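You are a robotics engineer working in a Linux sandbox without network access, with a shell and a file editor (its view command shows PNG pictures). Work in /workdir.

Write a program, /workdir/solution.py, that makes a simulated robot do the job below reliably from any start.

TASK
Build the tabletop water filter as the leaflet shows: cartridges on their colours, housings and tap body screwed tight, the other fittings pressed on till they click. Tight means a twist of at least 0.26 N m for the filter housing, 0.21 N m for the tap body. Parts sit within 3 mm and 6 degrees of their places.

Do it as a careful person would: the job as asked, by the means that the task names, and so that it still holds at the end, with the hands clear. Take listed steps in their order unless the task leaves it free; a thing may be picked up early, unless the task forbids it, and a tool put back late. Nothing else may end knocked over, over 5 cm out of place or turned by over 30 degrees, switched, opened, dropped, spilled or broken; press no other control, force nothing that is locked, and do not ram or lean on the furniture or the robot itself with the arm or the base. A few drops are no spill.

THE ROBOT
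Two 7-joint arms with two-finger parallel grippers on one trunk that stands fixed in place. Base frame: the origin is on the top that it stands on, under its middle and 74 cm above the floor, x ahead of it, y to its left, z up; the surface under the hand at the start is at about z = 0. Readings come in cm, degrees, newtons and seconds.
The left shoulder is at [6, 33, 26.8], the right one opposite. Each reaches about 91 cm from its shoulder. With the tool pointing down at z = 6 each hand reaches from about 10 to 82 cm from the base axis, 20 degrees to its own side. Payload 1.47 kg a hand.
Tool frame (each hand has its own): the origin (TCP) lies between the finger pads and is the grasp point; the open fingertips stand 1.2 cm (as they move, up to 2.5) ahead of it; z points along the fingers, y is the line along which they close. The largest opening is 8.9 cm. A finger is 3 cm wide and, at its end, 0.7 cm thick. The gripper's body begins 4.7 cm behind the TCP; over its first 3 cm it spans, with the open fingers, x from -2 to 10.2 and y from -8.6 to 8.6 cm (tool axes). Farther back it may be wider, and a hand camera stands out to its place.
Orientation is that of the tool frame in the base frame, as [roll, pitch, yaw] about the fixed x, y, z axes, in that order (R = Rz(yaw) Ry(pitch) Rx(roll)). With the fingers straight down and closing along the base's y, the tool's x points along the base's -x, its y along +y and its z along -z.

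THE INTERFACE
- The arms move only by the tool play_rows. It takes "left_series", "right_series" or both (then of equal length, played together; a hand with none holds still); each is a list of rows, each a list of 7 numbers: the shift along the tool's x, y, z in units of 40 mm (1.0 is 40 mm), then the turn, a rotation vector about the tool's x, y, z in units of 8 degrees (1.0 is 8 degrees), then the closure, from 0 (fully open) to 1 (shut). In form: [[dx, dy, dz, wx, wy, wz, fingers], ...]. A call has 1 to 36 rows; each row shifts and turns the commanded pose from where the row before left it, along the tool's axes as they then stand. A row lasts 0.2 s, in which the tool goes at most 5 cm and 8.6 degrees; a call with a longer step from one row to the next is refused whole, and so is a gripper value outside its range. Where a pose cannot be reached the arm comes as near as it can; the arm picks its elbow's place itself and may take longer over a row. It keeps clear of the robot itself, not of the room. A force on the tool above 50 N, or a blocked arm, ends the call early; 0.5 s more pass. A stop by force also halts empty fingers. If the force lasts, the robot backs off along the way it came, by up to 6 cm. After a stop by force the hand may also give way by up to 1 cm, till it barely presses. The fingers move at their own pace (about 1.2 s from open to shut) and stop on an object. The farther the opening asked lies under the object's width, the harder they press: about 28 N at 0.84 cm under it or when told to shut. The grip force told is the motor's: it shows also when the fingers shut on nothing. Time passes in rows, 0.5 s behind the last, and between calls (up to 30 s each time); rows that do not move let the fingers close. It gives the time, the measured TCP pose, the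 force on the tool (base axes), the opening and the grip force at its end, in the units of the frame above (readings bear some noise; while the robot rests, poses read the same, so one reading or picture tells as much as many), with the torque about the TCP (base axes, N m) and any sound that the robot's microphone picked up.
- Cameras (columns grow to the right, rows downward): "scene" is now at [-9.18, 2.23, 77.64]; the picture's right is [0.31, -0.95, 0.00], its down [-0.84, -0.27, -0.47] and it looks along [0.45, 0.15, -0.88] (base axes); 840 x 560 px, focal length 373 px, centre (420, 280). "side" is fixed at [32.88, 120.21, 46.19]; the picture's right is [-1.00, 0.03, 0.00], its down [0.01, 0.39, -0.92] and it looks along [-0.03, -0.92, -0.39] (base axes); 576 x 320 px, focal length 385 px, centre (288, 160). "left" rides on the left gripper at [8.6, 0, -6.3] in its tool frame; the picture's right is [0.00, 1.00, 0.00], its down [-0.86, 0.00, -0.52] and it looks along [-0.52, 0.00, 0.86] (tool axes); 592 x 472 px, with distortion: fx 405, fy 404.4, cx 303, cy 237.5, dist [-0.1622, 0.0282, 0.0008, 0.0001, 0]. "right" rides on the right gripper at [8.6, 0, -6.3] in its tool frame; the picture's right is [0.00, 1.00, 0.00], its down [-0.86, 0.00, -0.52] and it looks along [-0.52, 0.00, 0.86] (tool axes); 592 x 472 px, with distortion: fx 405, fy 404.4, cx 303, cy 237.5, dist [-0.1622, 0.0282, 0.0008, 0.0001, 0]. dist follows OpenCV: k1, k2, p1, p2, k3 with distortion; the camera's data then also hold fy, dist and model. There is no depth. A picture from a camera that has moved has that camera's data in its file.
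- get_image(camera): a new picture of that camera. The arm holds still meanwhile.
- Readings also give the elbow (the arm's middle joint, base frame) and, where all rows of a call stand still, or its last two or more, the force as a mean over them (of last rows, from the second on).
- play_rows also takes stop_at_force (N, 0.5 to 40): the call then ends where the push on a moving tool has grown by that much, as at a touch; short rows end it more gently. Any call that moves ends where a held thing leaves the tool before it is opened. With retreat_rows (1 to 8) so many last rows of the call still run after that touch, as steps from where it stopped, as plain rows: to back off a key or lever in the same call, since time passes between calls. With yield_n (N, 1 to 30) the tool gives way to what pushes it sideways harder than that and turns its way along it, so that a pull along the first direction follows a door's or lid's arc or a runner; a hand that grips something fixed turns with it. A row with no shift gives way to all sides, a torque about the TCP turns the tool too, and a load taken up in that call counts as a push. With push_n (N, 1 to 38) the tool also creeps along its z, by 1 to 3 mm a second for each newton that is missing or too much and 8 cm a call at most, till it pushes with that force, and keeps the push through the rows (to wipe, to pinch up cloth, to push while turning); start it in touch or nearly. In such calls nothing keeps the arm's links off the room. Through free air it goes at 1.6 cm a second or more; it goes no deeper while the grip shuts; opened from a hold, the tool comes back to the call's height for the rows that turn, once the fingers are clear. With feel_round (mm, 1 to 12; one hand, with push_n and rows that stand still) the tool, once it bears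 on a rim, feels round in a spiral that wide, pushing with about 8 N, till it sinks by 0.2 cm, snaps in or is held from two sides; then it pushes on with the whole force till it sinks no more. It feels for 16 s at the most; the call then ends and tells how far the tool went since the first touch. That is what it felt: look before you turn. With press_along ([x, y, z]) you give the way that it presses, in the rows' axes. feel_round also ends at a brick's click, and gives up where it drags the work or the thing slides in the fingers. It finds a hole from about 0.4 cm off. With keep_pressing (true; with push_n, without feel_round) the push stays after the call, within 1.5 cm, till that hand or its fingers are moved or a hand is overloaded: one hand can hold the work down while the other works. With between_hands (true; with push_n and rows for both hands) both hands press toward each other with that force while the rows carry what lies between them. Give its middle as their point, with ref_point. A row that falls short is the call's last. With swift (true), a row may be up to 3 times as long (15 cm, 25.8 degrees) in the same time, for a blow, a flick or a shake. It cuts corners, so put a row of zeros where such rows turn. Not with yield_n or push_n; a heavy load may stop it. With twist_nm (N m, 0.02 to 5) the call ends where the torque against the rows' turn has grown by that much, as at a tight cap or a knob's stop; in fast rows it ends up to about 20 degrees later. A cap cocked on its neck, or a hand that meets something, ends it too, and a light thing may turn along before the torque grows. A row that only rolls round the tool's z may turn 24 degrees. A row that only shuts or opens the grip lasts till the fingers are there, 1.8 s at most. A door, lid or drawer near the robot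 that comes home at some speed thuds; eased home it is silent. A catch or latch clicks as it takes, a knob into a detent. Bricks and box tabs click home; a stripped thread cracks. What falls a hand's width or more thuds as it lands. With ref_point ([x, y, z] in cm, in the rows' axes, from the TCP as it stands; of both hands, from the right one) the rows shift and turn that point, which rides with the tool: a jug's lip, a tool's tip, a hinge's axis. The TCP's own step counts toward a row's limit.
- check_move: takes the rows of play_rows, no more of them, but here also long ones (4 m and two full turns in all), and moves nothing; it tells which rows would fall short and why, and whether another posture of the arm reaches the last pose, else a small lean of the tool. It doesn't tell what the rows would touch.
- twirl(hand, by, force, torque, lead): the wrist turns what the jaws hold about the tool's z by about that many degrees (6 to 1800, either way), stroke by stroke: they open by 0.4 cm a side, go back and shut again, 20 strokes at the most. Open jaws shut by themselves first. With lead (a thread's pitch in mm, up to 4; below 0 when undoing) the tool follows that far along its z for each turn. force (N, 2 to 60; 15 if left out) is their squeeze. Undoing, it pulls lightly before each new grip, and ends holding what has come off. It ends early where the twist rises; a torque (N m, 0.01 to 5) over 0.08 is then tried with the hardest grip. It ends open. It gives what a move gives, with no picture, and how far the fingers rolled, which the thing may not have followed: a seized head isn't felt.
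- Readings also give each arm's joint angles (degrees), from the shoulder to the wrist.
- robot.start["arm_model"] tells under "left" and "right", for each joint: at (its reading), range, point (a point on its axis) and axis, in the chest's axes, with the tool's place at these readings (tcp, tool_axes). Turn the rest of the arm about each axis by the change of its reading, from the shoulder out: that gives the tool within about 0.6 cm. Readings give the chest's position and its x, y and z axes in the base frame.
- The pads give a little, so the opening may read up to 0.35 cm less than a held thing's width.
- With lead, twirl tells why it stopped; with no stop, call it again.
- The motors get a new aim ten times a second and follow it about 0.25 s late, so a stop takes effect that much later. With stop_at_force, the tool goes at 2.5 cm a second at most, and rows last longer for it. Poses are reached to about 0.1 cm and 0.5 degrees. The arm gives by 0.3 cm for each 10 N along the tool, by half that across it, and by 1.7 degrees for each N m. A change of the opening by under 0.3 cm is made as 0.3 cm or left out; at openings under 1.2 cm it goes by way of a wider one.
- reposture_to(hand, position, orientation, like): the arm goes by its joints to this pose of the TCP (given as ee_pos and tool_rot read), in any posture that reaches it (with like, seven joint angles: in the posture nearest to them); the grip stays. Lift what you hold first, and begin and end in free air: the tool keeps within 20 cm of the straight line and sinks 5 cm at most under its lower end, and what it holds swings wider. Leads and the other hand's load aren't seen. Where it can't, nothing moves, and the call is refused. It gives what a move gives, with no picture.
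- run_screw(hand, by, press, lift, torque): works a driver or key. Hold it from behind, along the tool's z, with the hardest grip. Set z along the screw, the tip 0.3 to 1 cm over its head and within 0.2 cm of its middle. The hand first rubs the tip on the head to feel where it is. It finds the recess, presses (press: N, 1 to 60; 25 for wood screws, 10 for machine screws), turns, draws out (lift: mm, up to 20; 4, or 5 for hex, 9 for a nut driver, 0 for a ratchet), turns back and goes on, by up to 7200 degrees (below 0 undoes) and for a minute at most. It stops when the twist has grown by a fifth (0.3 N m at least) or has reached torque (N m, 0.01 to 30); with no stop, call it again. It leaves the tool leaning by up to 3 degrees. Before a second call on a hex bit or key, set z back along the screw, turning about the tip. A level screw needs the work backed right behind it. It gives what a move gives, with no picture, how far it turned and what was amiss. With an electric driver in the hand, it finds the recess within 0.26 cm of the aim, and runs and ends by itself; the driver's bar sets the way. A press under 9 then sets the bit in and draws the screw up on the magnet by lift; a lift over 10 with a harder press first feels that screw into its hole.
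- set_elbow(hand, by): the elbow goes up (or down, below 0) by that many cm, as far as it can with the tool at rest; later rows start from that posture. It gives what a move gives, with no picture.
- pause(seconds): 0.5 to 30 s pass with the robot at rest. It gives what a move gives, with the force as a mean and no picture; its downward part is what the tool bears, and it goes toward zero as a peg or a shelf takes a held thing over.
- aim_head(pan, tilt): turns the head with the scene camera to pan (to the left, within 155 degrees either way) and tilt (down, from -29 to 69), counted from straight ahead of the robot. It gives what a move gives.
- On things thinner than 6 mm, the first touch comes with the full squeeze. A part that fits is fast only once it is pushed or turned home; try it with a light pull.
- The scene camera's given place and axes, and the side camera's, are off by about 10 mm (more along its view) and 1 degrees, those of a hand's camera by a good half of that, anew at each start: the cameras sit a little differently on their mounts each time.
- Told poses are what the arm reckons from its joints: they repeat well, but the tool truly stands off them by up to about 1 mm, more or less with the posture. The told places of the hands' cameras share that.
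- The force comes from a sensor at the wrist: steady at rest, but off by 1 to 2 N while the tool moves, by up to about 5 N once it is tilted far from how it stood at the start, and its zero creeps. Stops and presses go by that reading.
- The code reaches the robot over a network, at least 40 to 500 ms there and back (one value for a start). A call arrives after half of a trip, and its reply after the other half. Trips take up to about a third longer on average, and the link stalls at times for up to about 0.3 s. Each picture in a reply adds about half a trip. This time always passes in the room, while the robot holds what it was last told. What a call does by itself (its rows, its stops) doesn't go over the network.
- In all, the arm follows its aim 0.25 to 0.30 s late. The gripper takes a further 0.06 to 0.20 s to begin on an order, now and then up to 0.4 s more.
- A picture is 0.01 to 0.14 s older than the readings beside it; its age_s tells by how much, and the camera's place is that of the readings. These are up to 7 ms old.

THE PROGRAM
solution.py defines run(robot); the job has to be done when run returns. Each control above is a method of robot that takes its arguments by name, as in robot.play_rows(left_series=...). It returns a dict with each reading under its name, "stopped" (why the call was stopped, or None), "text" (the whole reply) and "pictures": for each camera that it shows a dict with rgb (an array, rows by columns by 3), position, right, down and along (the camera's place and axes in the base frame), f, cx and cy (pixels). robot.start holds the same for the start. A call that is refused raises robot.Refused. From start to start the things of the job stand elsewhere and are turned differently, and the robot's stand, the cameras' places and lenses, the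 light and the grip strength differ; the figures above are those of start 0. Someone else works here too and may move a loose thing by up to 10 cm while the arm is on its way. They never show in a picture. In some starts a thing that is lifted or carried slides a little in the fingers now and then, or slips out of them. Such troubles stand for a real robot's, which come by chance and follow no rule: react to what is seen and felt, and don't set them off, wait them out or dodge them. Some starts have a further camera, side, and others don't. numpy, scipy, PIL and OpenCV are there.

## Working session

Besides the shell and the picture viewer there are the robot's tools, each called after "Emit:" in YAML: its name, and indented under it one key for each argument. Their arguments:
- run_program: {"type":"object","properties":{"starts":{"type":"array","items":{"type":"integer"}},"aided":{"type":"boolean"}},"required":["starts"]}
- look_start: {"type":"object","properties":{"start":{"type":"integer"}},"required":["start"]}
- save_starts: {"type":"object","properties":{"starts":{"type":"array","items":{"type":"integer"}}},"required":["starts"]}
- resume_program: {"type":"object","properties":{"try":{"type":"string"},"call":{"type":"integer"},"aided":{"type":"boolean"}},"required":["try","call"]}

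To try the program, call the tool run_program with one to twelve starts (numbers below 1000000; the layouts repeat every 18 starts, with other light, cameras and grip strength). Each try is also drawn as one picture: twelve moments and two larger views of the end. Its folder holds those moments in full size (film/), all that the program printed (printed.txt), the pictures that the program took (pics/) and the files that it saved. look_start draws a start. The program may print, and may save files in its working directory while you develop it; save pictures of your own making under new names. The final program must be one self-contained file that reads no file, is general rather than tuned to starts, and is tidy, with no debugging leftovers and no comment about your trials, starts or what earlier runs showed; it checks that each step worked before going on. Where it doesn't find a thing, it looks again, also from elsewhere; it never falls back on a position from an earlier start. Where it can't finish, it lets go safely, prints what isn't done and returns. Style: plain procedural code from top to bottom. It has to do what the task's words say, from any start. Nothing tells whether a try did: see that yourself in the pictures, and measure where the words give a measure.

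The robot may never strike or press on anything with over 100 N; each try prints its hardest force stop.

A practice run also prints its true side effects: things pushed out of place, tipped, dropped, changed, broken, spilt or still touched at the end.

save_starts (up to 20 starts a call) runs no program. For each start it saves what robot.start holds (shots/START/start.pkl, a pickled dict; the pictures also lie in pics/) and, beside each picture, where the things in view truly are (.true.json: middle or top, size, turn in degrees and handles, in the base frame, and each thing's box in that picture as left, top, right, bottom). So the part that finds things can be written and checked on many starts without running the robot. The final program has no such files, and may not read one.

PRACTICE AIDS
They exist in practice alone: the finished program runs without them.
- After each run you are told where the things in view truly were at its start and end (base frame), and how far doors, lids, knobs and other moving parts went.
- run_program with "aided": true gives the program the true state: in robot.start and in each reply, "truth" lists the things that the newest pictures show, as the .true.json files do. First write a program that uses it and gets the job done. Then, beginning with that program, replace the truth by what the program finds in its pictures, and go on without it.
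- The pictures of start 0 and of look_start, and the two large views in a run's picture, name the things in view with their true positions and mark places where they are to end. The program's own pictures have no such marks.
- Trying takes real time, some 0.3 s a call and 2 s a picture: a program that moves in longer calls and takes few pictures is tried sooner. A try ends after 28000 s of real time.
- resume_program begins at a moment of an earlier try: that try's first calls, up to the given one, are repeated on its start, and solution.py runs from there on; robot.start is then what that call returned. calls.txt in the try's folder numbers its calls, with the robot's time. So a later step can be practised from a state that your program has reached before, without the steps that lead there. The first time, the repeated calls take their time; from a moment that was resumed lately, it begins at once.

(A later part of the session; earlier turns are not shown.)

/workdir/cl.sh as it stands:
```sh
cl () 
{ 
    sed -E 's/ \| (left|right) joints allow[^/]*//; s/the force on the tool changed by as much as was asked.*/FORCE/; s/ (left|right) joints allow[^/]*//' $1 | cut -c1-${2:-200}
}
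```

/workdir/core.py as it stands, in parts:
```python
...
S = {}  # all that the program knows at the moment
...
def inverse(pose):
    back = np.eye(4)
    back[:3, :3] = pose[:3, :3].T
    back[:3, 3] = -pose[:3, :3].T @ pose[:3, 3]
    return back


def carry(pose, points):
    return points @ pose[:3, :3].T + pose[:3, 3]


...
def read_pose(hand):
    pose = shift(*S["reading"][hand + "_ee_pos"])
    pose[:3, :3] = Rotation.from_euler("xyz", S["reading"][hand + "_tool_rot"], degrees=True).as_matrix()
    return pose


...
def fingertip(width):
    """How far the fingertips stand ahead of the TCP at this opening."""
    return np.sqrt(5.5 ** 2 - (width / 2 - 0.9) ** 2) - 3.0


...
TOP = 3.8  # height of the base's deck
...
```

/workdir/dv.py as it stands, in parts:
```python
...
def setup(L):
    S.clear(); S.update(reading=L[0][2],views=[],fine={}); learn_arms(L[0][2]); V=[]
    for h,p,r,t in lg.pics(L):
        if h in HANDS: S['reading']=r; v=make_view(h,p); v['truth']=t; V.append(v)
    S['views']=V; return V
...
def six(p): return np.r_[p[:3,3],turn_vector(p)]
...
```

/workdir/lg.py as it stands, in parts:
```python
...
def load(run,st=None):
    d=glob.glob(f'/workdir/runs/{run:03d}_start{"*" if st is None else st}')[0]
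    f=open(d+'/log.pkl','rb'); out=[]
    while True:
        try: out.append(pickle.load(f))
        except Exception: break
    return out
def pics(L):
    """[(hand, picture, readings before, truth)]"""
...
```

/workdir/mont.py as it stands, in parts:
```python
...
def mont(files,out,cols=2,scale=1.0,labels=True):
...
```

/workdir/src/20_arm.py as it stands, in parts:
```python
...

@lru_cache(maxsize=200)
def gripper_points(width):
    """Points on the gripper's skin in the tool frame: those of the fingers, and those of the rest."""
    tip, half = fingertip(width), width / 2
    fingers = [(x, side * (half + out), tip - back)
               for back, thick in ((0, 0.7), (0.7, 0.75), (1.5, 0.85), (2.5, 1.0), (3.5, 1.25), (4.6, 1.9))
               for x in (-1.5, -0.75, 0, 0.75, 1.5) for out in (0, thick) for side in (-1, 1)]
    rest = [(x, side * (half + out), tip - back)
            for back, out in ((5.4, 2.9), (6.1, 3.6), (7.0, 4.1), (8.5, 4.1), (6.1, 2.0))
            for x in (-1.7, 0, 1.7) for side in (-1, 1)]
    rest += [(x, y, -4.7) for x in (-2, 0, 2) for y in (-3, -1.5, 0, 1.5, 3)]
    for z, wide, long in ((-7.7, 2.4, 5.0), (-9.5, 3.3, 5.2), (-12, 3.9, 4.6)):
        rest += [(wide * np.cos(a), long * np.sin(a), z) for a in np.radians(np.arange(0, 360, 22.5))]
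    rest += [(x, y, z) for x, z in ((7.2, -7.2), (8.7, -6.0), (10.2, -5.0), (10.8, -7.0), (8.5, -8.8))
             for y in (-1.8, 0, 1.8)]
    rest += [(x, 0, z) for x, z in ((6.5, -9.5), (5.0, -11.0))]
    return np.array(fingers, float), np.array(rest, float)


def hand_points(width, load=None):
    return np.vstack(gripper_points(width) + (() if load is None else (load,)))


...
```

```bash
cd /workdir; ls runs/007_start1 | head -30; cat runs/007_start1/printed.txt | head; head -20 runs/007_start1/calls.txt | cut -c1-150; ls -la --time-style=full-iso runs/007_start1/o | awk '{print $7,$9}' | cut -c1-8,19- | head -50
```

```text
calls.txt
film
film.png
log.pkl
notes.txt
o
pics
printed.txt
solution.py
state0035.pkl
state0044.pkl
state0058.pkl
state0072.pkl
state0088.pkl
state0106.pkl
state0124.pkl
433.0 1661 19
1 3.4 s play_rows
2 3.8 s get_image
3 8.4 s play_rows
4 8.7 s get_image
5 11.9 s play_rows
6 12.2 s get_image
7 15.4 s play_rows
8 15.8 s get_image
9 18.8 s play_rows
10 19.1 s get_image
11 25.5 s play_rows
12 25.8 s get_image
13 28.9 s play_rows
14 29.3 s get_image
15 32.5 s play_rows
16 32.9 s get_image
17 40.6 s play_rows
18 40.9 s get_image
19 45.1 s play_rows
20 45.5 s get_image
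 
08:49:26 .
08:50:40 ..
08:27:06 0037_see.jpg
08:27:14 0039_see.jpg
08:27:45 0043_base.jpg
08:27:45 0043_held.jpg
08:28:12 0048_after.jpg
08:28:39 0051_see.jpg
08:28:47 0053_see.jpg
08:29:16 0057_held.jpg
08:29:35 0062_after.jpg
08:30:10 0065_see.jpg
08:30:18 0067_see.jpg
08:30:50 0071_base.jpg
08:30:50 0071_held.jpg
08:31:57 0079_after.jpg
08:32:07 0081_see.jpg
08:32:16 0083_see.jpg
08:32:52 0087_base.jpg
08:32:52 0087_held.jpg
08:34:20 0095_after.jpg
08:34:33 0097_see.jpg
08:34:41 0099_see.jpg
08:35:26 0103_base.jpg
08:35:26 0103_held.jpg
08:35:39 0105_base.jpg
08:35:39 0105_held.jpg
08:41:32 0112_after.jpg
08:41:56 0115_see.jpg
08:42:03 0117_see.jpg
08:42:40 0121_base.jpg
08:42:40 0121_held.jpg
08:42:51 0123_base.jpg
08:42:51 0123_held.jpg
08:49:26 0132_after.jpg
```

```bash
cd /workdir
cat lg.py dv.py mont.py; . ./cl.sh; cl runs/007_start4/notes.txt 150 | grep -v -E "base base| down | see " | sed -n '2,24p;48,90p'
```

```text
import pickle,glob,numpy as np
def load(run,st=None):
    d=glob.glob(f'/workdir/runs/{run:03d}_start{"*" if st is None else st}')[0]
    f=open(d+'/log.pkl','rb'); out=[]
    while True:
        try: out.append(pickle.load(f))
        except Exception: break
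    return out
def pics(L):
    """[(hand, picture, readings before, truth)]"""
    out=[]; rd=L[0][2]
    for n,kw,r,cpu in L[1:]:
        if isinstance(r,str): continue
        if n=='get_image': out.append((kw['camera'],r['pictures'][kw['camera']],rd,r.get('truth')))
        elif 'left_ee_pos' in r: rd=r
    return out
# dev helpers on top of core
from core import *
import core,lg,pickle,time
from mont import mont
np.set_printoptions(precision=2,suppress=True,linewidth=170)
def setup(L):
    S.clear(); S.update(reading=L[0][2],views=[],fine={}); learn_arms(L[0][2]); V=[]
    for h,p,r,t in lg.pics(L):
        if h in HANDS: S['reading']=r; v=make_view(h,p); v['truth']=t; V.append(v)
    S['views']=V; return V
def overlay(view,things,size=480,margin=25,gamma=.8,crop=True,text=None):
    Q=[project(view,before(view,p),outline(view,f,before(view,p),500)[0]) for f,p in things]; Q=np.vstack(Q+[np.zeros((0,2))])
    if crop and len(Q): lo=np.maximum(Q.min(0)-margin,0).astype(int); hi=np.minimum(Q.max(0)+margin,(WIDTH,HEIGHT)).astype(int)
    else: lo,hi=np.array([0,0]),np.array([WIDTH,HEIGHT])
    zoom=size/max(hi-lo)
    im=cv2.resize((255*(view['image'][lo[1]:hi[1],lo[0]:hi[0],::-1]/255.)**gamma).astype(np.uint8),None,fx=zoom,fy=zoom,interpolation=cv2.INTER_CUBIC)
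    for q in Q: cv2.circle(im,tuple(np.round(((q-lo+.5)*zoom-.5)*8).astype(int)),5,(0,255,0),-1,cv2.LINE_AA,3)
    im=cv2.rotate(im,cv2.ROTATE_180)
    if text: cv2.putText(im,text,(3,14),0,.5,(0,255,255),1,cv2.LINE_AA)
    return im
def tbase(L):
    t=[t for t in L[0][2]['truth'] if t['name']=='filter base'][0]; return placed(*t['centre'][:2],0,t['yaw'])
def six(p): return np.r_[p[:3,3],turn_vector(p)]
def setup6(st):
    L=lg.load(6,st); V=setup(L); b,c=pickle.load(open('/workdir/c6.pkl','rb'))[st]
    for h in HANDS: S[h].update(c[h])
    S['things']=[{'kind':'base','pose':b}]; return L,V,b
def mapimg(H,scale=12):
    im=cv2.applyColorMap(np.clip(np.sqrt(np.maximum(H,0)/scale)*255,0,255).astype(np.uint8),cv2.COLORMAP_TURBO)
    return np.ascontiguousarray(im[160:560,200:860][::-1,::-1])
import sys, cv2, numpy as np
def mont(files,out,cols=2,scale=1.0,labels=True):
    ims=[cv2.imread(f) if isinstance(f,str) else f for f in files]
    ims=[cv2.resize(i,None,fx=scale,fy=scale,interpolation=cv2.INTER_AREA if scale<1 else cv2.INTER_CUBIC) for i in ims]
    h=max(i.shape[0] for i in ims); w=max(i.shape[1] for i in ims)
    rows=(len(ims)+cols-1)//cols
    M=np.zeros((rows*h,cols*w,3),np.uint8)
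    for k,i in enumerate(ims):
        r,c=divmod(k,cols); M[r*h:r*h+i.shape[0],c*w:c*w+i.shape[1]]=i
        if labels and isinstance(files[k],str): cv2.putText(M,files[k][-32:],(c*w+3,r*h+12),0,0.4,(0,255,255),1)
    cv2.imwrite(out,M)
if __name__=='__main__':
    mont(sys.argv[4:],sys.argv[1],int(sys.argv[2]),float(sys.argv[3]))
35 77 PLAN ring right True 0 0.19 5.60 0.80
41 96 grip ring 5.43 1.40
43 100 held ring 0.03 [-0.12 -0.01 -0.03 0.05 -1.09 0.01] [0.06 0.03 0.07 0.45 0.84 0.49]
44 101 near dz 1.73 xy [0 0.04] F [-0.20 -0.10 0.30] M [0.02 -0.04 0] open 5.40
45 104 touch dz 0.08 xy [-0.06 0.01] F [-0.30 -0.30 0.60] M [0.04 -0.05 0] open 5.40
48 106 after ring 0.08 [0.22 -0.20 -0.10 -0.55 -0.85 -1.44] true [-11.7 13.2 -2.60 0 -90.0]
48 106 PLAN ring left True 0 0.19 5.60 0.80
55 122 grip ring 5.16 1.10
57 125 held ring 0.03 [-0.03 0 0 0 0.31 -0.01] [0.06 0.03 0.08 0.47 1.01 0.50]
58 126 near dz 1.74 xy [-0.01 -0.03] F [0 0.20 0.30] M [-0.03 -0.01 0] open 5.07
59 129 touch dz 0.02 xy [0.03 -0.05] F [0 0.40 0.20] M [-0.06 0 0] open 5.07
62 132 after ring 0.09 [-0.17 -0.15 -0.19 0.05 -0.15 0.11] true [-11.7 21.7 -2.60 0 -90.0]
62 132 PLAN ring right True 0 0.18 5.60 0.80
69 151 grip ring 2.55 27.9
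71 155 held ring 0.18 [0.09 0 0.03 -0.03 1.92 -0.02] [0.06 0.03 0.08 0.49 0.60 0.50]
72 157 near dz 2.42 xy [0.18 0.19] F [1.20 2.30 5.30] M [0.02 -0.09 0.02] open 0/ stops so far: 1, the hardest at 50 N / stopped in row 3 (right hand)
73 158 touch dz 2.44 xy [-0.04 0.08] F [-0.10 0.10 1.20] M [-0.02 -0.07 -0.01] open 0/ stops so far: 1, the hardest at 50 N / stopped in row 3 (right 
76 161 after ring 0.52 [0.21 0 -0.05 -0.65 1.28 -2.27] true [0.16 -0.08 -0.10 0 -135.0]
76 161 PLAN yellow cartridge left True 0 0.17 3.80 0.80
83 176 grip yellow cartridge 3.75 27.7
85 180 held yellow cartridge 0.58 [-0.05 0 0.04 0.10 0.07 0] [0.03 0.01 0.02 0.15 0.20 0.50]
86 182 near dz 2.77 xy [0.07 0.01] F [0 0.20 0] M [-0.03 0 0] open 3.75/ stops so far: 1, the hardest at 50 N
87 187 touch dz -0.08 xy [0.04 -0.01] F [-0.40 0.40 0.60] M [-0.03 0.02 -0.01] open 3.75/ stops so far: 1, the hardest at 50 N / stopped in row 22 (le
132 258 stroke dz 0.11 xy [-0.09 0.02] F [-5.80 4.80 7.80] M [-0.12 -0.24 0.04] open 5.52/ stops so far: 1, the hardest at 50 N
133 258 true [0 -0.05 0.90 0 -34.0] [-0.22 -0.16 -3.80 0 -90.0]
137 266 stroke dz -0.19 xy [-0.13 -0.03] F [-6.10 4.10 9.80] M [-0.04 0.06 0.04] open 5.49/ stops so far: 1, the hardest at 50 N
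138 266 true [0 -0.05 0.90 0 -122.0] [-0.22 -0.16 -3.80 0 -90.0]
142 274 stroke dz -0.63 xy [-0.11 -0.01] F [-5.60 3.90 7.80] M [-0.02 0.02 0.04] open 5.52/ stops so far: 1, the hardest at 50 N
143 274 true [0 -0.05 0.80 0 150.0] [-0.22 -0.16 -3.80 0 -90.0]
147 283 stroke dz -1.00 xy [-0.10 0.03] F [-5.40 3.80 7.70] M [-0.03 0.03 0.05] open 5.55/ stops so far: 1, the hardest at 50 N
148 283 true [0 -0.05 0.70 0 62.0] [-0.22 -0.16 -3.80 0 -90.0]
152 292 stroke dz -1.35 xy [-0.12 0.01] F [-5.80 2.80 7.90] M [-0.26 0.02 0.04] open 5.55/ stops so far: 1, the hardest at 50 N
153 292 true [0 -0.05 0.70 0 -26.0] [-0.22 -0.16 -3.80 0 -90.0]
157 300 stroke dz -1.64 xy [-0.08 0.02] F [-4.70 4.10 8.00] M [-0.09 0.06 0.03] open 5.61/ stops so far: 1, the hardest at 50 N
158 300 true [0 -0.05 0.60 0 -114.0] [-0.22 -0.16 -3.80 0 -90.0]
162 309 stroke dz -1.94 xy [-0.12 -0.03] F [-5.70 1.00 7.80] M [-0.03 0.01 0.05] open 5.61/ stops so far: 1, the hardest at 50 N
163 309 true [0 -0.05 0.50 0 158.0] [-0.22 -0.16 -3.80 0 -90.0]
167 317 stroke dz -2.31 xy [-0.11 0] F [-4.90 3.50 7.90] M [-0.06 -0.02 0.04] open 5.61/ stops so far: 1, the hardest at 50 N
168 317 true [0 -0.05 0.50 0 70.0] [-0.22 -0.16 -3.80 0 -90.0]
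172 326 stroke dz -2.65 xy [-0.12 -0.01] F [-6.20 3.50 7.70] M [-0.09 -0.24 0.03] open 5.61/ stops so far: 1, the hardest at 50 N
173 326 true [0 -0.05 0.40 0 -18.0] [-0.22 -0.16 -3.80 0 -90.0]
177 334 stroke dz -3.00 xy [-0.15 -0.02] F [-5.20 2.00 7.80] M [-0.02 0.05 0.09] open 5.55/ stops so far: 1, the hardest at 50 N
178 334 true [0 -0.05 0.40 0 -106.0] [-0.22 -0.16 -3.80 0 -90.0]
184 342 after housing 0.20 [-0.03 -0.11 -3.13 -0.29 -0.27 50.8] true [0 -0.05 0.40 0 -106.0]
184 342 PLAN housing left True 0 0.15 5.60 0.80
190 350 grip housing 5.52 27.0
192 353 held housing 0.15 [0.07 -0.02 0.01 0.17 -0.25 0] [0.04 0.02 0.04 0.29 0.38 0.50]
194 355 held housing 0.38 [-0.23 -0.02 -0.05 -0.07 -3.43 0.01] [0.03 0.02 0.04 0.25 0.20 0.50]
195 357 near dz 1.33 xy [-0.08 0.02] F [-0.80 1.20 -1.00] M [-0.07 -0.02 0] open 5.49/ stops so far: 1, the hardest at 50 N
196 359 touch dz 0.51 xy [-0.09 0.02] F [-1.20 1.90 -0.80] M [-0.05 0 -0.01] open 5.49/ stops so far: 1, the hardest at 50 N / stopped in row 8 (left 
197 362 stroke dz -0.51 xy [-0.12 -0.08] F [-5.50 5.10 7.10] M [0.16 0.57 0.10] open 5.49/ stops so far: 1, the hardest at 50 N
198 362 true [-0.46 -0.80 1.10 7.00 148.0] [-0.37 -0.10 -3.80 0 -90.0]
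202 372 stroke dz -0.67 xy [-0.21 -0.22] F [-6.30 2.70 8.90] M [0.12 0.61 0.05] open 5.52/ stops so far: 1, the hardest at 50 N
203 372 true [-0.16 -0.50 1.20 3.00 59.0] [-0.37 -0.10 -3.80 0 -90.0]
207 381 stroke dz -0.90 xy [-0.22 -0.32] F [-6.80 1.70 10.0] M [0.14 0.67 0.13] open 5.52/ stops so far: 1, the hardest at 50 N
208 381 true [-0.26 -0.60 1.20 3.00 -31.0] [-0.37 -0.10 -3.80 0 -90.0]
212 390 stroke dz -1.35 xy [-0.09 -0.22] F [-4.70 1.90 7.50] M [0.06 0.42 0.08] open 5.52/ stops so far: 1, the hardest at 50 N
213 390 true [-0.06 -0.50 1.30 2.00 -120.0] [-0.37 -0.10 -3.80 0 -90.0]
217 400 stroke dz -1.52 xy [-0.15 -0.31] F [-5.50 1.90 7.30] M [0.06 0.48 0.07] open 5.55/ stops so far: 1, the hardest at 50 N
218 400 true [-0.16 -0.60 1.20 3.00 150.0] [-0.37 -0.10 -3.80 0 -90.0]
222 408 stroke dz -1.79 xy [-0.19 -0.34] F [-7.10 2.00 8.50] M [0.05 0.60 0.09] open 5.52/ stops so far: 1, the hardest at 50 N
223 408 true [-0.16 -0.60 1.20 3.00 59.0] [-0.37 -0.10 -3.80 0 -90.0]
227 418 stroke dz -2.04 xy [-0.46 -0.52] F [-10.6 -0.60 9.70] M [-0.05 0.77 0.14] open 5.52/ stops so far: 1, the hardest at 50 N
228 418 true [-0.36 -0.70 1.10 5.00 -30.0] [-0.37 -0.10 -3.80 0 -90.0]
232 426 stroke dz -2.50 xy [-0.43 -0.12] F [-7.20 2.70 6.00] M [0.71 1.07 0.07] open 5.55/ stops so far: 1, the hardest at 50 N
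233 426 true [-0.16 0 1.00 0 -120.0] [-0.37 -0.10 -3.80 0 -90.0]
```

```bash
cd /workdir; ls runs/007_start4/o | head -20; ls runs/007_start8/o | tail -4; rm -f v/*.png; python3 mont.py v/a.png 3 0.7 runs/007_start4/o/00{39_see,43_held}.jpg $(ls runs/007_start4/o/*held.jpg | sed -n 2,3p) runs/007_start8/o/0066_see.jpg runs/007_start1/o/0043_held.jpg
```

```text
0037_see.jpg
0039_see.jpg
0043_base.jpg
0043_held.jpg
0048_after.jpg
0051_see.jpg
0053_see.jpg
0057_base.jpg
0057_held.jpg
0062_after.jpg
0065_see.jpg
0067_see.jpg
0071_base.jpg
0071_held.jpg
0076_after.jpg
0079_see.jpg
0081_see.jpg
0085_base.jpg
0085_held.jpg
0093_after.jpg
0057_held.jpg
0062_after.jpg
0064_see.jpg
0066_see.jpg
```

View /workdir/v/a.png

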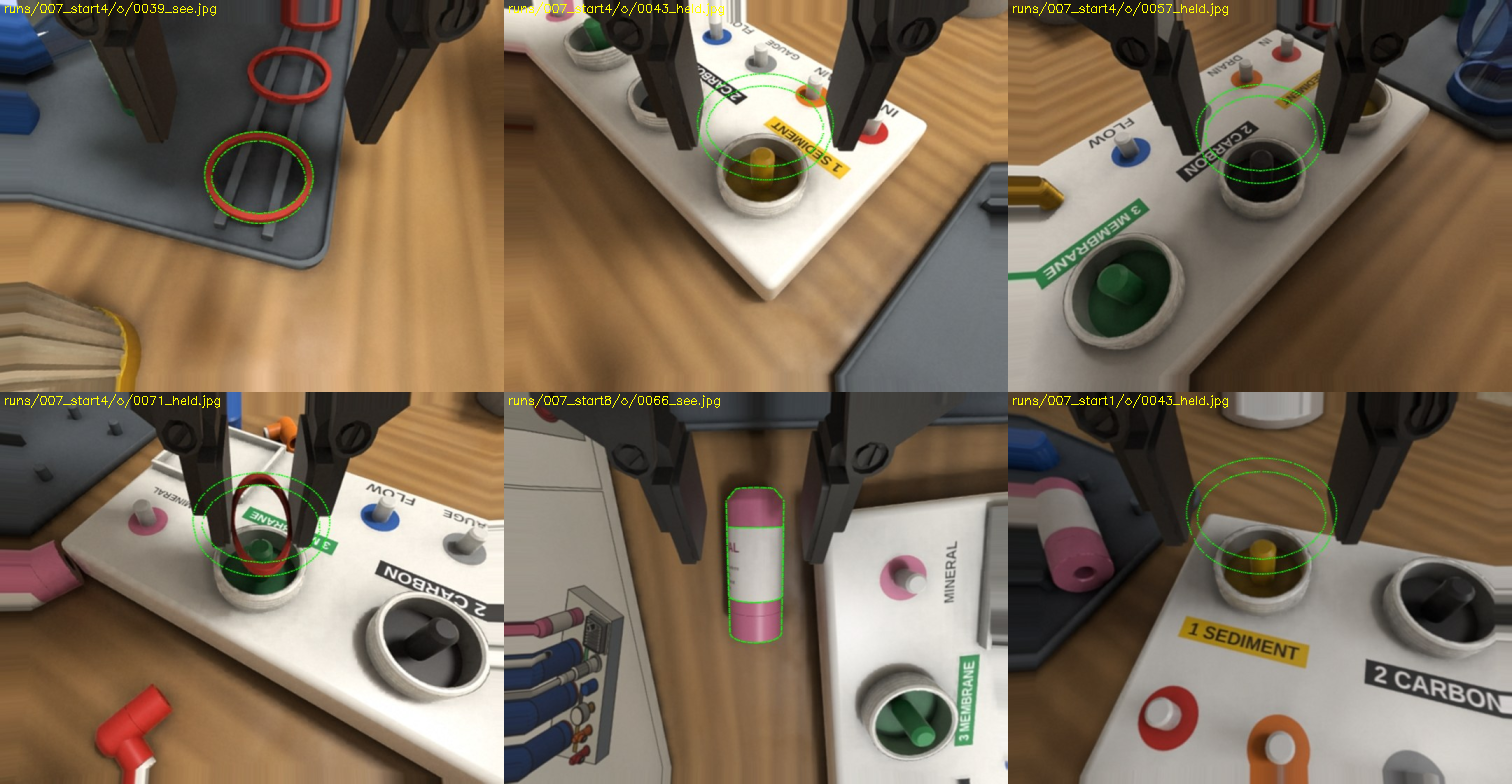

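```bash
cd /workdir; cat > /tmp/a.py <<'E'
import sys; sys.path.insert(0,'/workdir')
from dv import *
L=lg.load(7,8); St=pickle.load(open('/workdir/runs/007_start8/state0058.pkl','rb'))
S.update(St); t=[t for t in S['things'] if t['kind'].startswith('miner')][0]; print(t['pose'].round(2))
for n in (65,67,68,69):
    r=L[n][2]; S['reading']=r; S['fine']={}; T=read_pose('right'); print(n,L[n][0],r['right_opening'],r['right_contact_force'],r['right_torque'],r['stopped']); 
    print(carry(inverse(t['pose'])@T,np.array([[x,0,fingertip(3.2)] for x in(-1.5,1.5)])).round(2), carry(T,np.array([[x,0,fingertip(3.2)] for x in(-1.5,1.5)]))[:,2])
print(np.array(L[69][1]['right_series'])[:4].round(2))
for t in L[66][2].get('truth') or []: print(t['name'],t['centre'],t.get('size'))
E
python3 /tmp/a.py; ls runs/007_start8/film; python3 -c "
import json;d=json.load(open('/workdir/shots/0/pics/000_scene.true.json')) if 0 else None"; ls shots/0 shots/0/pics
```

```text
[[  0.     1.    -0.09  44.39]
 [  0.    -0.09  -1.   -18.33]
 [ -1.     0.    -0.     1.69]
 [  0.     0.     0.     1.  ]]
65 play_rows 4.08 [0.1, -0.1, -0.1] [0.02, 0.01, 0.01] None
[[-3.05  0.1   7.13]
 [-5.17  0.12  5.01]] [4.73 6.86]
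67 play_rows 4.08 [0.0, -0.2, 0.4] [0.03, 0.0, -0.02] stopped in row 7 (right hand): the force on the tool changed by as much as was asked; the commanded pose now lies on the row's line, as far along as the tool got
[[-0.52  0.01  7.35]
 [-2.61  0.03  5.2 ]] [2.21 4.3 ]
68 play_rows 2.72 [0.0, -0.1, 0.0] [0.02, -0.01, -0.02] None
[[-0.55  0.    7.27]
 [-2.64  0.01  5.12]] [2.24 4.33]
69 play_rows 0.0 [-0.2, -0.1, 0.0] [0.02, -0.01, -0.03] stopped in row 2 (right hand): the held thing left the tool; the commanded pose is now the measured one
[[-6.92 -0.12  7.19]
 [-9.01 -0.11  5.04]] [ 8.61 10.7 ]
[[ 0.62 -0.   -0.64  0.    0.    0.    1.  ]
 [ 0.62 -0.   -0.64  0.    0.    0.    1.  ]
 [ 0.62 -0.   -0.64  0.    0.    0.    1.  ]
 [ 0.18  0.1   0.15 -0.03 -0.04  0.97  1.  ]]
filter base [32.7, -8.6, 3.1] [33.0, 15.0, 6.1]
sealing ring [27.0, 32.7, 1.4] [5.6, 5.6, 0.4]
yellow cartridge [55.1, 8.7, 4.6] [3.8, 3.6, 9.2]
sealing ring [27.0, 24.1, 1.4] [5.6, 5.6, 0.4]
black cartridge [29.0, 41.9, 4.6] [3.8, 3.6, 9.2]
sealing ring [27.0, 15.5, 1.4] [5.6, 5.6, 0.4]
green cartridge [38.0, 22.2, 5.1] [3.8, 3.6, 9.2]
tap washer [28.7, -14.2, 4.0] [3.8, 3.8, 0.6]
drip well [29.1, -20.8, 4.6] [6.6, 5.6, 1.8]
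drip grid [35.5, -41.6, 1.8] [5.8, 4.8, 2.6]
filter housing [35.8, 29.0, 3.3] [5.6, 5.6, 10.2]
filter housing [44.2, 24.0, 5.6] [5.6, 5.6, 10.2]
filter housing [44.2, 15.4, 5.6] [5.6, 5.6, 10.2]
red elbow [29.0, -62.0, 0.8] [1.8, 2.8, 3.4]
orange elbow [21.6, -34.8, 0.8] [1.8, 2.8, 3.4]
pressure gauge [16.8, -18.3, 1.7] [4.0, 4.0, 3.4]
00_0s.png
01_15s.png
02_25s.png
03_39s.png
04_54s.png
05_69s.png
06_79s.png
07_99s.png
08_110s.png
09_126s.png
10_133s.png
11_151s.png
shots/0:
pics
start.pkl

shots/0/pics:
000_left.json
000_left.png
000_left.true.json
000_right.json
000_right.png
000_right.true.json
000_scene.json
000_scene.png
000_scene.true.json
000_side.json
000_side.png
000_side.true.json
```

```bash
cd /workdir; . ./cl.sh; cl runs/007_start18/notes.txt 130 | tail -14; cat runs/007_start18/printed.txt | tail -3; cat > /tmp/a.py <<'E'
import sys; sys.path.insert(0,'/workdir')
from dv import *
L=lg.load(7,18); P=lg.pics(L); ims=[]
setup(L)
for h,p,r,t in P:
    if h in('scene','side'):
        S['reading']=r; S['fine']={}; T=read_pose('left'); R=np.array([p['right'],p['down'],p['along']])
        def pr(X): c=(X-p['position'])@R.T; return c[:,:2]/c[:,2:]*p['f']+(p['cx'],p['cy'])
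        c=pr(carry(T,np.array([[0,0,-4.]])))[0]; k=70 if h=='scene' else 45; x0,y0=(c-k).astype(int); z=480/2/k
        im=cv2.resize((255*(p['rgb'][max(y0,0):y0+2*k,max(x0,0):x0+2*k,::-1]/255.)**.6).astype(np.uint8),None,fx=z,fy=z,interpolation=cv2.INTER_CUBIC); ims.append(im); print(h,r['left_opening'],six(T))
mont(ims,'v/a.png',3)
E
python3 /tmp/a.py
```

```text
35 97 things [base ring  peg t spout housi housi housi green yello miner ring ring ring red e orang flow  gauge drip  black tap w 
50 132 tip dz -0.01 xy [0.11 0] F [-0.20 0.20 0.40] M [-0.03 0.01 0] open 2.81/ stopped in row 13 (left hand): FORCE
51 133 still dz -0.01 xy [0.12 0] F [-0.50 0 0.20] M [0 -0.05 0] open 2.81
52 135 press dz -0.03 xy [0.14 -0.01] F [-5.80 0.40 11.7] M [-0.03 0.05 -0.02] open 2.81
53 137 still dz -0.03 xy [0.14 -0.01] F [-5.60 0.30 11.3] M [-0.01 0.07 -0.02] open 2.81
54 138 still dz -0.03 xy [0.14 -0.01] F [-5.70 0.60 11.4] M [-0.05 0.06 -0.02] open 2.81
57 149 flank0.25 dz -0.81 xy [0.09 -0.05] F [-0.80 0.60 1.80] M [0 -0.04 0.01] open 2.81/ stopped in row 21 (left hand): FORCE
61 157 flank0.50 dz -0.80 xy [0.09 0] F [0 0.70 0.60] M [-0.03 -0.02 0.02] open 2.81/ stopped in row 20 (left hand): FORCE
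66 169 flank0.80 dz -3.50 xy [-0.01 -0.01] F [-0.30 -0.10 0.30] M [0.02 -0.04 0] open 2.81
70 180 flank1.20 dz -3.48 xy [-0.05 0.03] F [-0.10 0.50 0] M [-0.06 -0.01 0.02] open 2.81
  File "solution.py", line 374, in travel
    raise Trouble("no free way for the %s hand" % hand)
<run_path>.Trouble: no free way for the right hand
scene 8.87 [  30.05   18.08   34.09 -127.08 -127.08    0.22]
side 8.87 [  30.05   18.08   34.09 -127.08 -127.08    0.22]
scene 5.6 [  30.03   18.17   34.08 -127.08 -127.08    0.22]
side 5.6 [  30.03   18.17   34.08 -127.08 -127.08    0.22]
scene 2.81 [  30.03   18.19   34.2  -127.08 -127.08    0.22]
side 2.81 [  30.03   18.19   34.2  -127.08 -127.08    0.22]
```

View /workdir/v/a.png

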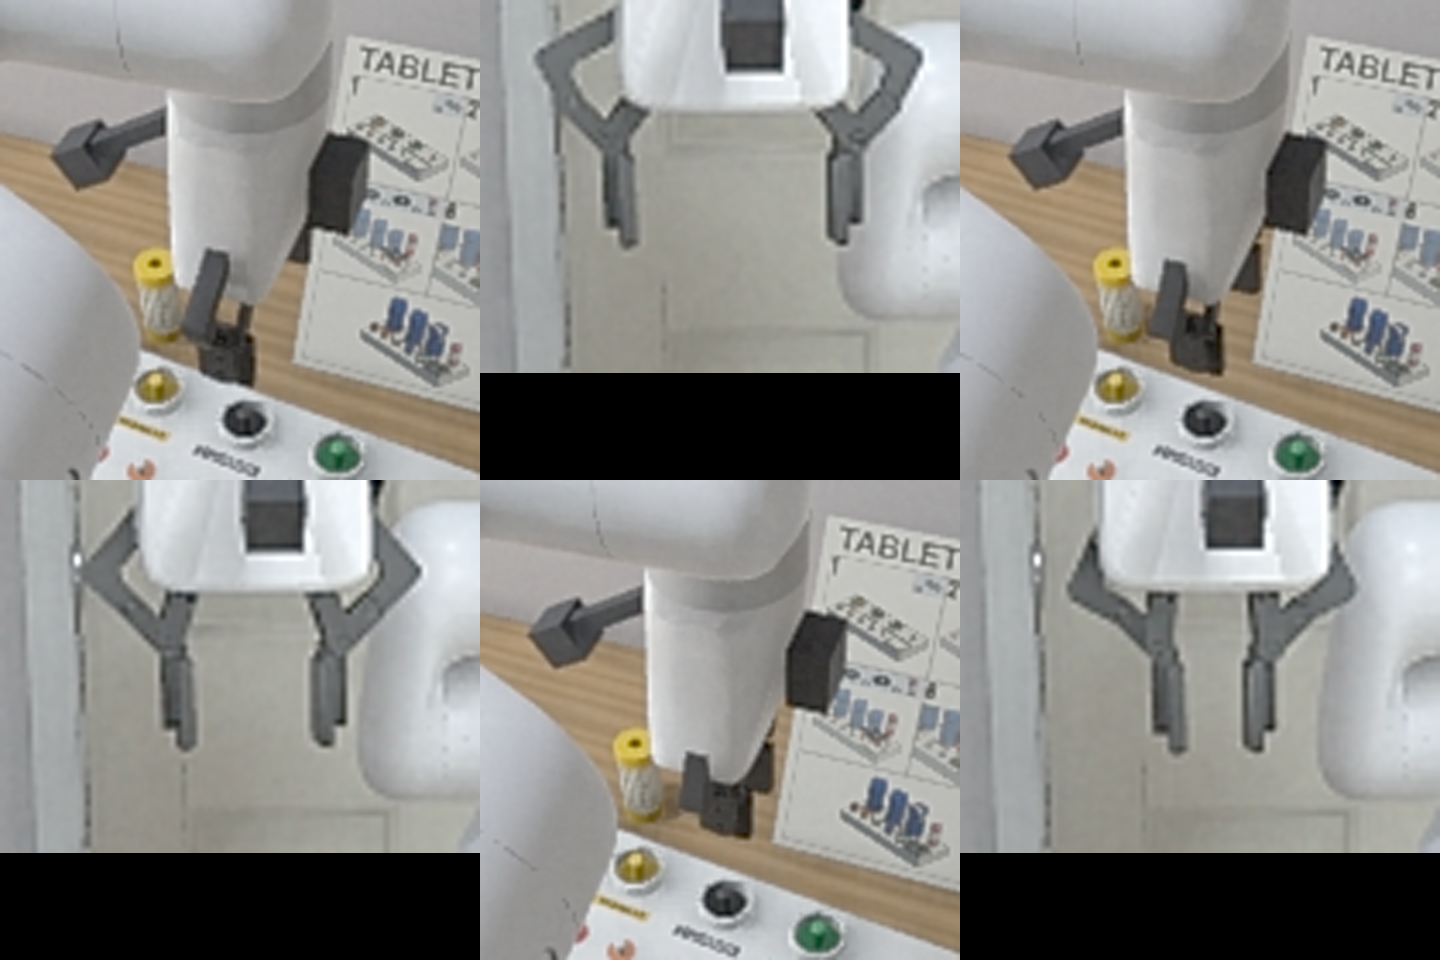

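```bash
cd /workdir; ls runs/002*/pics runs/003*/pics 2>/dev/null | head -40; ls runs/002* | head -30; ls pics | head
```

```text
runs/002_start0/pics:
000_left.json
000_left.png
000_right.json
000_right.png
000_scene.json
000_scene.png
000_side.json
000_side.png
002_right.json
002_right.png
004_right.json
004_right.png
007_right.json
007_right.png
009_right.json
009_right.png
011_right.json
011_right.png
014_right.json
014_right.png
016_right.json
016_right.png
018_right.json
018_right.png
021_right.json
021_right.png

runs/003_start0/pics:
000_left.json
000_left.png
000_right.json
000_right.png
000_scene.json
000_scene.png
000_side.json
000_side.png
003_right.json
003_right.png
006_right.json
a0.pkl
calls.txt
film
film.png
l0.pkl
l1.pkl
l2.pkl
l3.pkl
l4.pkl
l5.pkl
l6.pkl
l7.pkl
pics
printed.txt
solution.py
```

```bash
cd /workdir; python3 - <<'E'
import cv2,glob
from mont import mont
F=sorted(glob.glob('runs/002_start0/pics/0*_right.png'))[2:]
mont([cv2.rotate(cv2.imread(f),cv2.ROTATE_180) for f in F],'v/a.png',4,.6); print(F)
E
```

```text
['runs/002_start0/pics/004_right.png', 'runs/002_start0/pics/007_right.png', 'runs/002_start0/pics/009_right.png', 'runs/002_start0/pics/011_right.png', 'runs/002_start0/pics/014_right.png', 'runs/002_start0/pics/016_right.png', 'runs/002_start0/pics/018_right.png', 'runs/002_start0/pics/021_right.png']
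```

View /workdir/v/a.png

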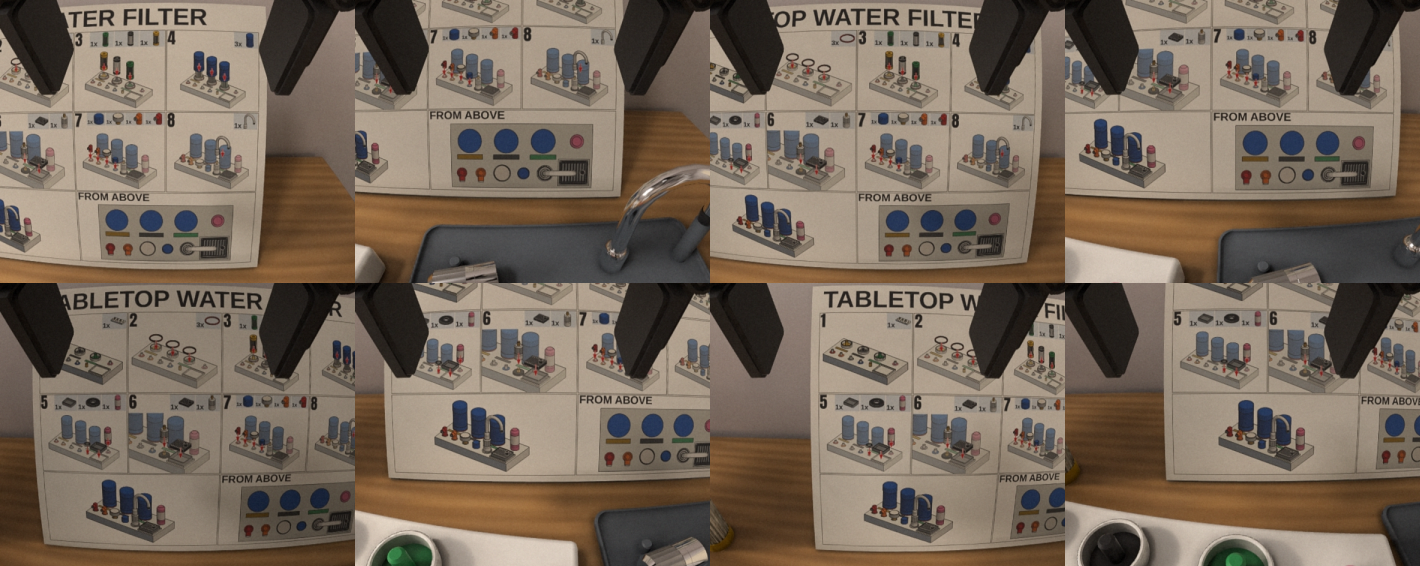

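```bash
cd /workdir; python3 - <<'E'
import cv2,numpy as np
from mont import mont
a=cv2.rotate(cv2.imread('runs/002_start0/pics/007_right.png'),cv2.ROTATE_180); b=cv2.rotate(cv2.imread('runs/002_start0/pics/016_right.png'),cv2.ROTATE_180)
f=lambda i:np.clip(i.astype(float)*1.6,0,255).astype(np.uint8)
mont([f(a[190:320,150:420]),f(b[190:320,90:360])],'v/a.png',2,2.8)
E
```

```text
(no output)
```

View /workdir/v/a.png

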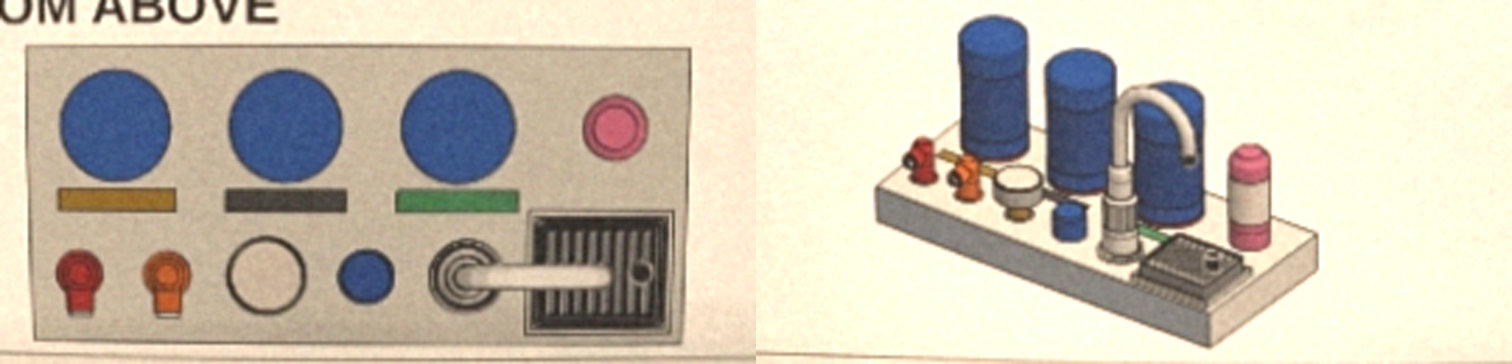

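```bash
cd /workdir; . ./cl.sh; cl runs/007_start4/notes.txt 400 | grep -E "^(11[0-9]|12[0-9]|17[7-9]|18[0-4]) " | sed 's/stops so far.*50 N//' | cut -c1-230; grep -E "^7[5-9] |^8[01] " runs/007_start9/notes.txt | cut -c1-130; python3 mont.py v/a.png 3 0.7 runs/007_start9/o/007[79]_see.jpg runs/007_start9/o/0088_after.jpg runs/007_start4/o/019[24]_held.jpg $(ls runs/007_start4/o/*held.jpg | sed -n 5p)
```

```text
111 224 see housing 0.59 [0.02 -0.05 0.05 -0.28 -0.54 0.92]
113 226 see housing 0.59 [0.10 0.01 0.06 -0.09 -0.82 0.03]
114 229 down housing [0 0.01 0.02 0.30 0.40 -0.07] None
115 231 grip housing 5.61 27.0
117 234 held housing 0.53 [-0.12 0 0.08 -0.12 0.10 -0.01] [0.02 0.02 0.02 0.19 0.17 0.49]
117 234 base base 0.75 [0.01 0 0.02 0 0 -0.02] [0.04 0.02 0.06 0.05 0.05 0.13]
119 236 held housing 0.60 [0 0 0.01 -0.09 -0.03 0.01] [0.02 0.01 0.02 0.19 0.17 0.49]
119 236 base base 0.70 [-0.02 -0.03 -0.02 0 0 0.02] [0.04 0.02 0.05 0.05 0.05 0.13]
120 237 near dz 1.40 xy [-0.01 -0.04] F [-0.20 0.10 -0.50] M [-0.02 -0.03 0] open 5.55/ 
121 239 touch dz 0.83 xy [-0.05 0.04] F [-0.30 0.20 0.50] M [-0.07 0.07 0] open 5.55/  / stopped in row 5 (left hand): FORCE
122 242 stroke dz 0.80 xy [-0.07 0.06] F [-5.20 2.70 7.20] M [-0.05 0.05 0.04] open 5.55/ 
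123 242 true [0 -0.05 1.00 0 142.0] [-0.22 -0.16 -3.80 0 -90.0]
127 250 stroke dz 0.47 xy [-0.13 -0.02] F [-5.60 3.30 7.50] M [0.04 0.01 0.05] open 5.55/ 
128 250 true [0 -0.05 1.00 0 54.0] [-0.22 -0.16 -3.80 0 -90.0]
177 334 stroke dz -3.00 xy [-0.15 -0.02] F [-5.20 2.00 7.80] M [-0.02 0.05 0.09] open 5.55/ 
178 334 true [0 -0.05 0.40 0 -106.0] [-0.22 -0.16 -3.80 0 -90.0]
184 342 after housing 0.20 [-0.03 -0.11 -3.13 -0.29 -0.27 50.8] true [0 -0.05 0.40 0 -106.0]
184 342 PLAN housing left True 0 0.15 5.60 0.80
75 173 after drip grid 0.74 [-0.09 0 0.88 0.66 1.52 -0.31] true [0.02 0.04 0.30 0 -90.0]
75 173 PLAN tap body right False 30.1 60.0 2.80 0.80
77 180 see tap body 0.44 [-0.09 -0.03 -0.09 0.64 0.04 -0.01]
79 183 see tap body 0.26 [0.02 0.02 -0.02 0.26 0.97 -0.87]
80 186 down tap body [-0.04 -0.08 0.01 -0.06 0.16 -0.26] None
81 187 grip tap body 0 22.9
```

View /workdir/v/a.png

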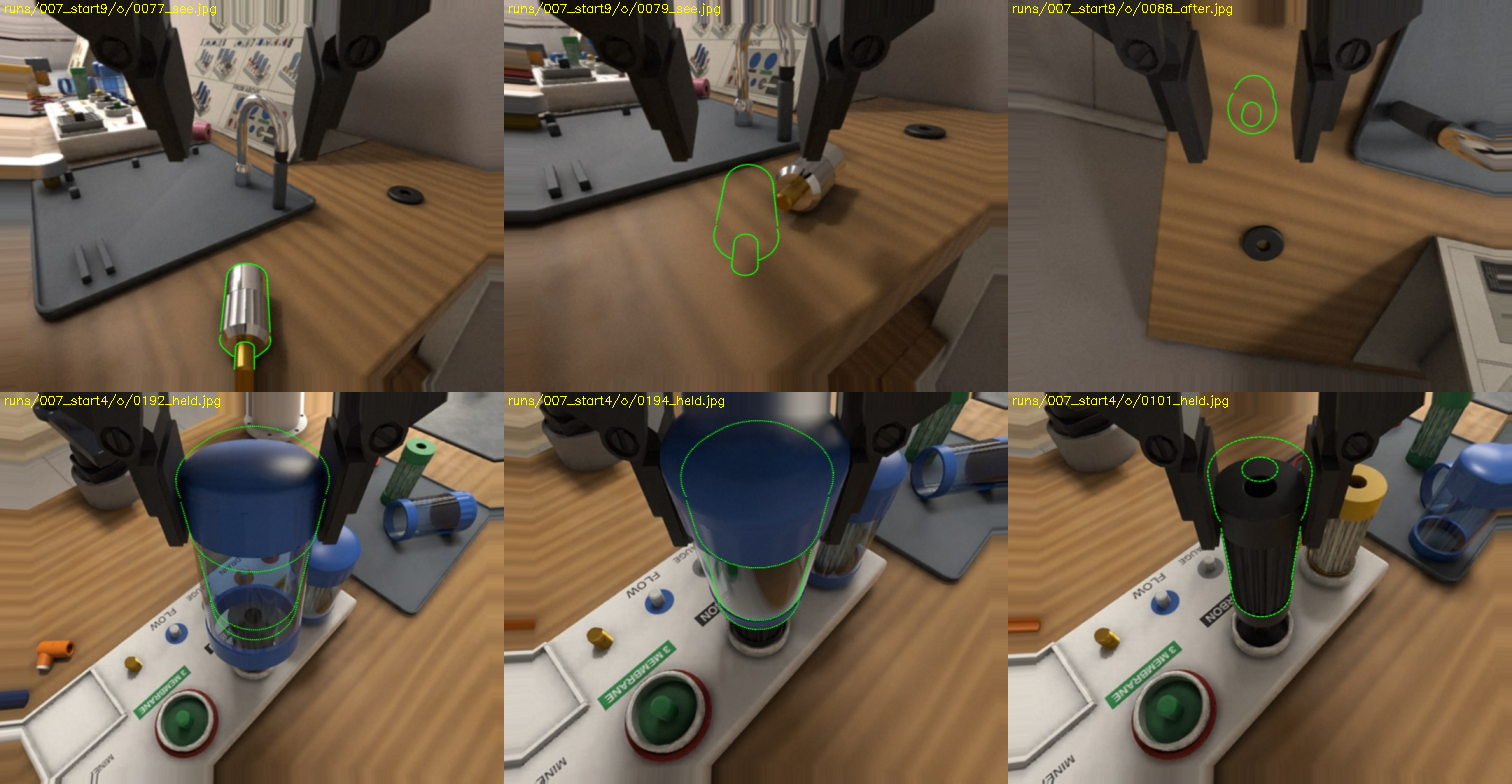

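```bash
cd /workdir
python3 - <<'E'
import re
s=open('src/20_arm.py').read()
a=s.index('@lru_cache(maxsize=200)'); b=s.index('def hand_points')
s=s[:a]+'''@lru_cache(maxsize=200)
def gripper_points(width):
    """Points on the gripper's skin in the tool frame: those of the fingers, and those of the rest."""
    tip, half = fingertip(width), width / 2
    fingers = [(x, side * (half + out), tip - back)
               for back, thick in ((0, 0.7), (0.8, 1.45), (1.7, 1.45), (2.6, 1.45), (3.5, 1.45), (4.4, 1.45))
               for x in (-1.5, -0.75, 0, 0.75, 1.5) for out in (0, thick) for side in (-1, 1)]
    swing = np.radians(54.15) - np.arcsin((half - 0.9) / 5.5)
    heel, knee = np.array([half + 1.45, tip - 4.4]), np.array([3.5 + 5.3 * np.cos(swing), 5.3 * np.sin(swing) - 8.95])
    rest = [(x, side * y, z) for part in np.linspace(1 / 6, 1, 6) for y, z in [heel + part * (knee - heel)]
            for x in np.array([-1, 0, 1]) * (1.5 if part < 0.7 else 0.9) for side in (-1, 1)]
    rest += [(x, y, -5.0) for x in (-1.8, 0, 1.8) for y in np.linspace(-5.2, 5.2, 7)]
    for z, wide, long in ((-7.7, 2.4, 5.4), (-9.5, 3.3, 5.2), (-12, 3.9, 4.6)):
        rest += [(wide * np.cos(a), long * np.sin(a), z) for a in np.radians(np.arange(0, 360, 22.5))]
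    rest += [(x, y, z) for x, z in ((6.9, -5.9), (9.0, -4.65), (10.3, -6.7), (8.2, -8.0), (-5.5, -10.5), (-5.5, -14.5))
             for y in (-1.4, 0, 1.4)]
    rest += [(x, 0, z) for x, z in ((6.5, -9.5), (5.0, -11.0))]
    return np.array(fingers, float), np.array(rest, float)


'''+s[b:]
open('src/20_arm.py','w').write(s)
E
python3 - <<'E'
import sys; sys.path.insert(0,'/workdir')
import lg
L=lg.load(7,9); r=L[118][2]; print([k for k in r if not k.startswith(('left_','right_'))]); print(r.get('heard'), r.get('sound'))
for st in (4,9):
  L=lg.load(7,st)
  for h in('left','right'):
    q=[x[2][h+'_joint angles'] for x in L[1:] if isinstance(x[2],dict) and h+'_joint angles' in x[2]]
    print(st,h,[ (round(a[2]),round(a[4])) for a in q[::8]])
E
ls /tmp/w*.pkl
```

```text
['stopped', 'text', 't', "right joints allow a turn about the tool's z of", 'chest position', 'chest axes', 'head pan, tilt', 'heard', 'truth', 'pictures']
snap None
4 left [(4, 0), (-33, -25), (10, -1), (-38, -18), (3, 2), (-38, -18), (-38, -18), (8, 0), (-3, 2), (13, -2), (13, 0), (15, 0), (17, -1), (18, -1), (19, -2), (20, -2), (20, -3), (25, -4), (35, -10), (35, -11), (36, -11), (36, -14), (36, -14), (36, -12)]
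4 right [(-12, -8), (65, 42), (-8, -3), (39, -18), (-14, -6), (38, -32), (-15, -6), (-15, -6), (-15, -6), (-15, -6), (-15, -6), (-15, -6), (-15, -6), (-15, -6), (-15, -6), (-15, -6), (-15, -6), (-15, -6), (-15, -6), (-15, -6), (-15, -6), (-15, -6), (-15, -6), (-15, -6)]
9 left [(-16, -7), (-33, -26), (20, 9), (-22, -9), (-22, -9), (-22, -9), (-22, -9), (-23, -9), (-22, -9), (-23, -9), (-23, -9), (-10, 89), (35, 10), (-28, 100), (-14, -6), (31, 43), (16, -27), (50, 5), (36, 16)]
9 right [(-37, -29), (-21, -15), (-18, -7), (-40, -48), (43, 36), (-11, 20), (-5, 37), (-110, 53), (-65, 38), (-42, 13), (-50, -36), (-50, -36), (-50, -36), (-50, -36), (-83, -40), (-48, -31), (-48, -31), (-48, -31), (-38, -14)]
/tmp/w0.pkl
/tmp/w1.pkl
/tmp/w10.pkl
/tmp/w11.pkl
/tmp/w2.pkl
/tmp/w3.pkl
/tmp/w4.pkl
/tmp/w5.pkl
/tmp/w6.pkl
/tmp/w7.pkl
/tmp/w8.pkl
/tmp/w9.pkl
```

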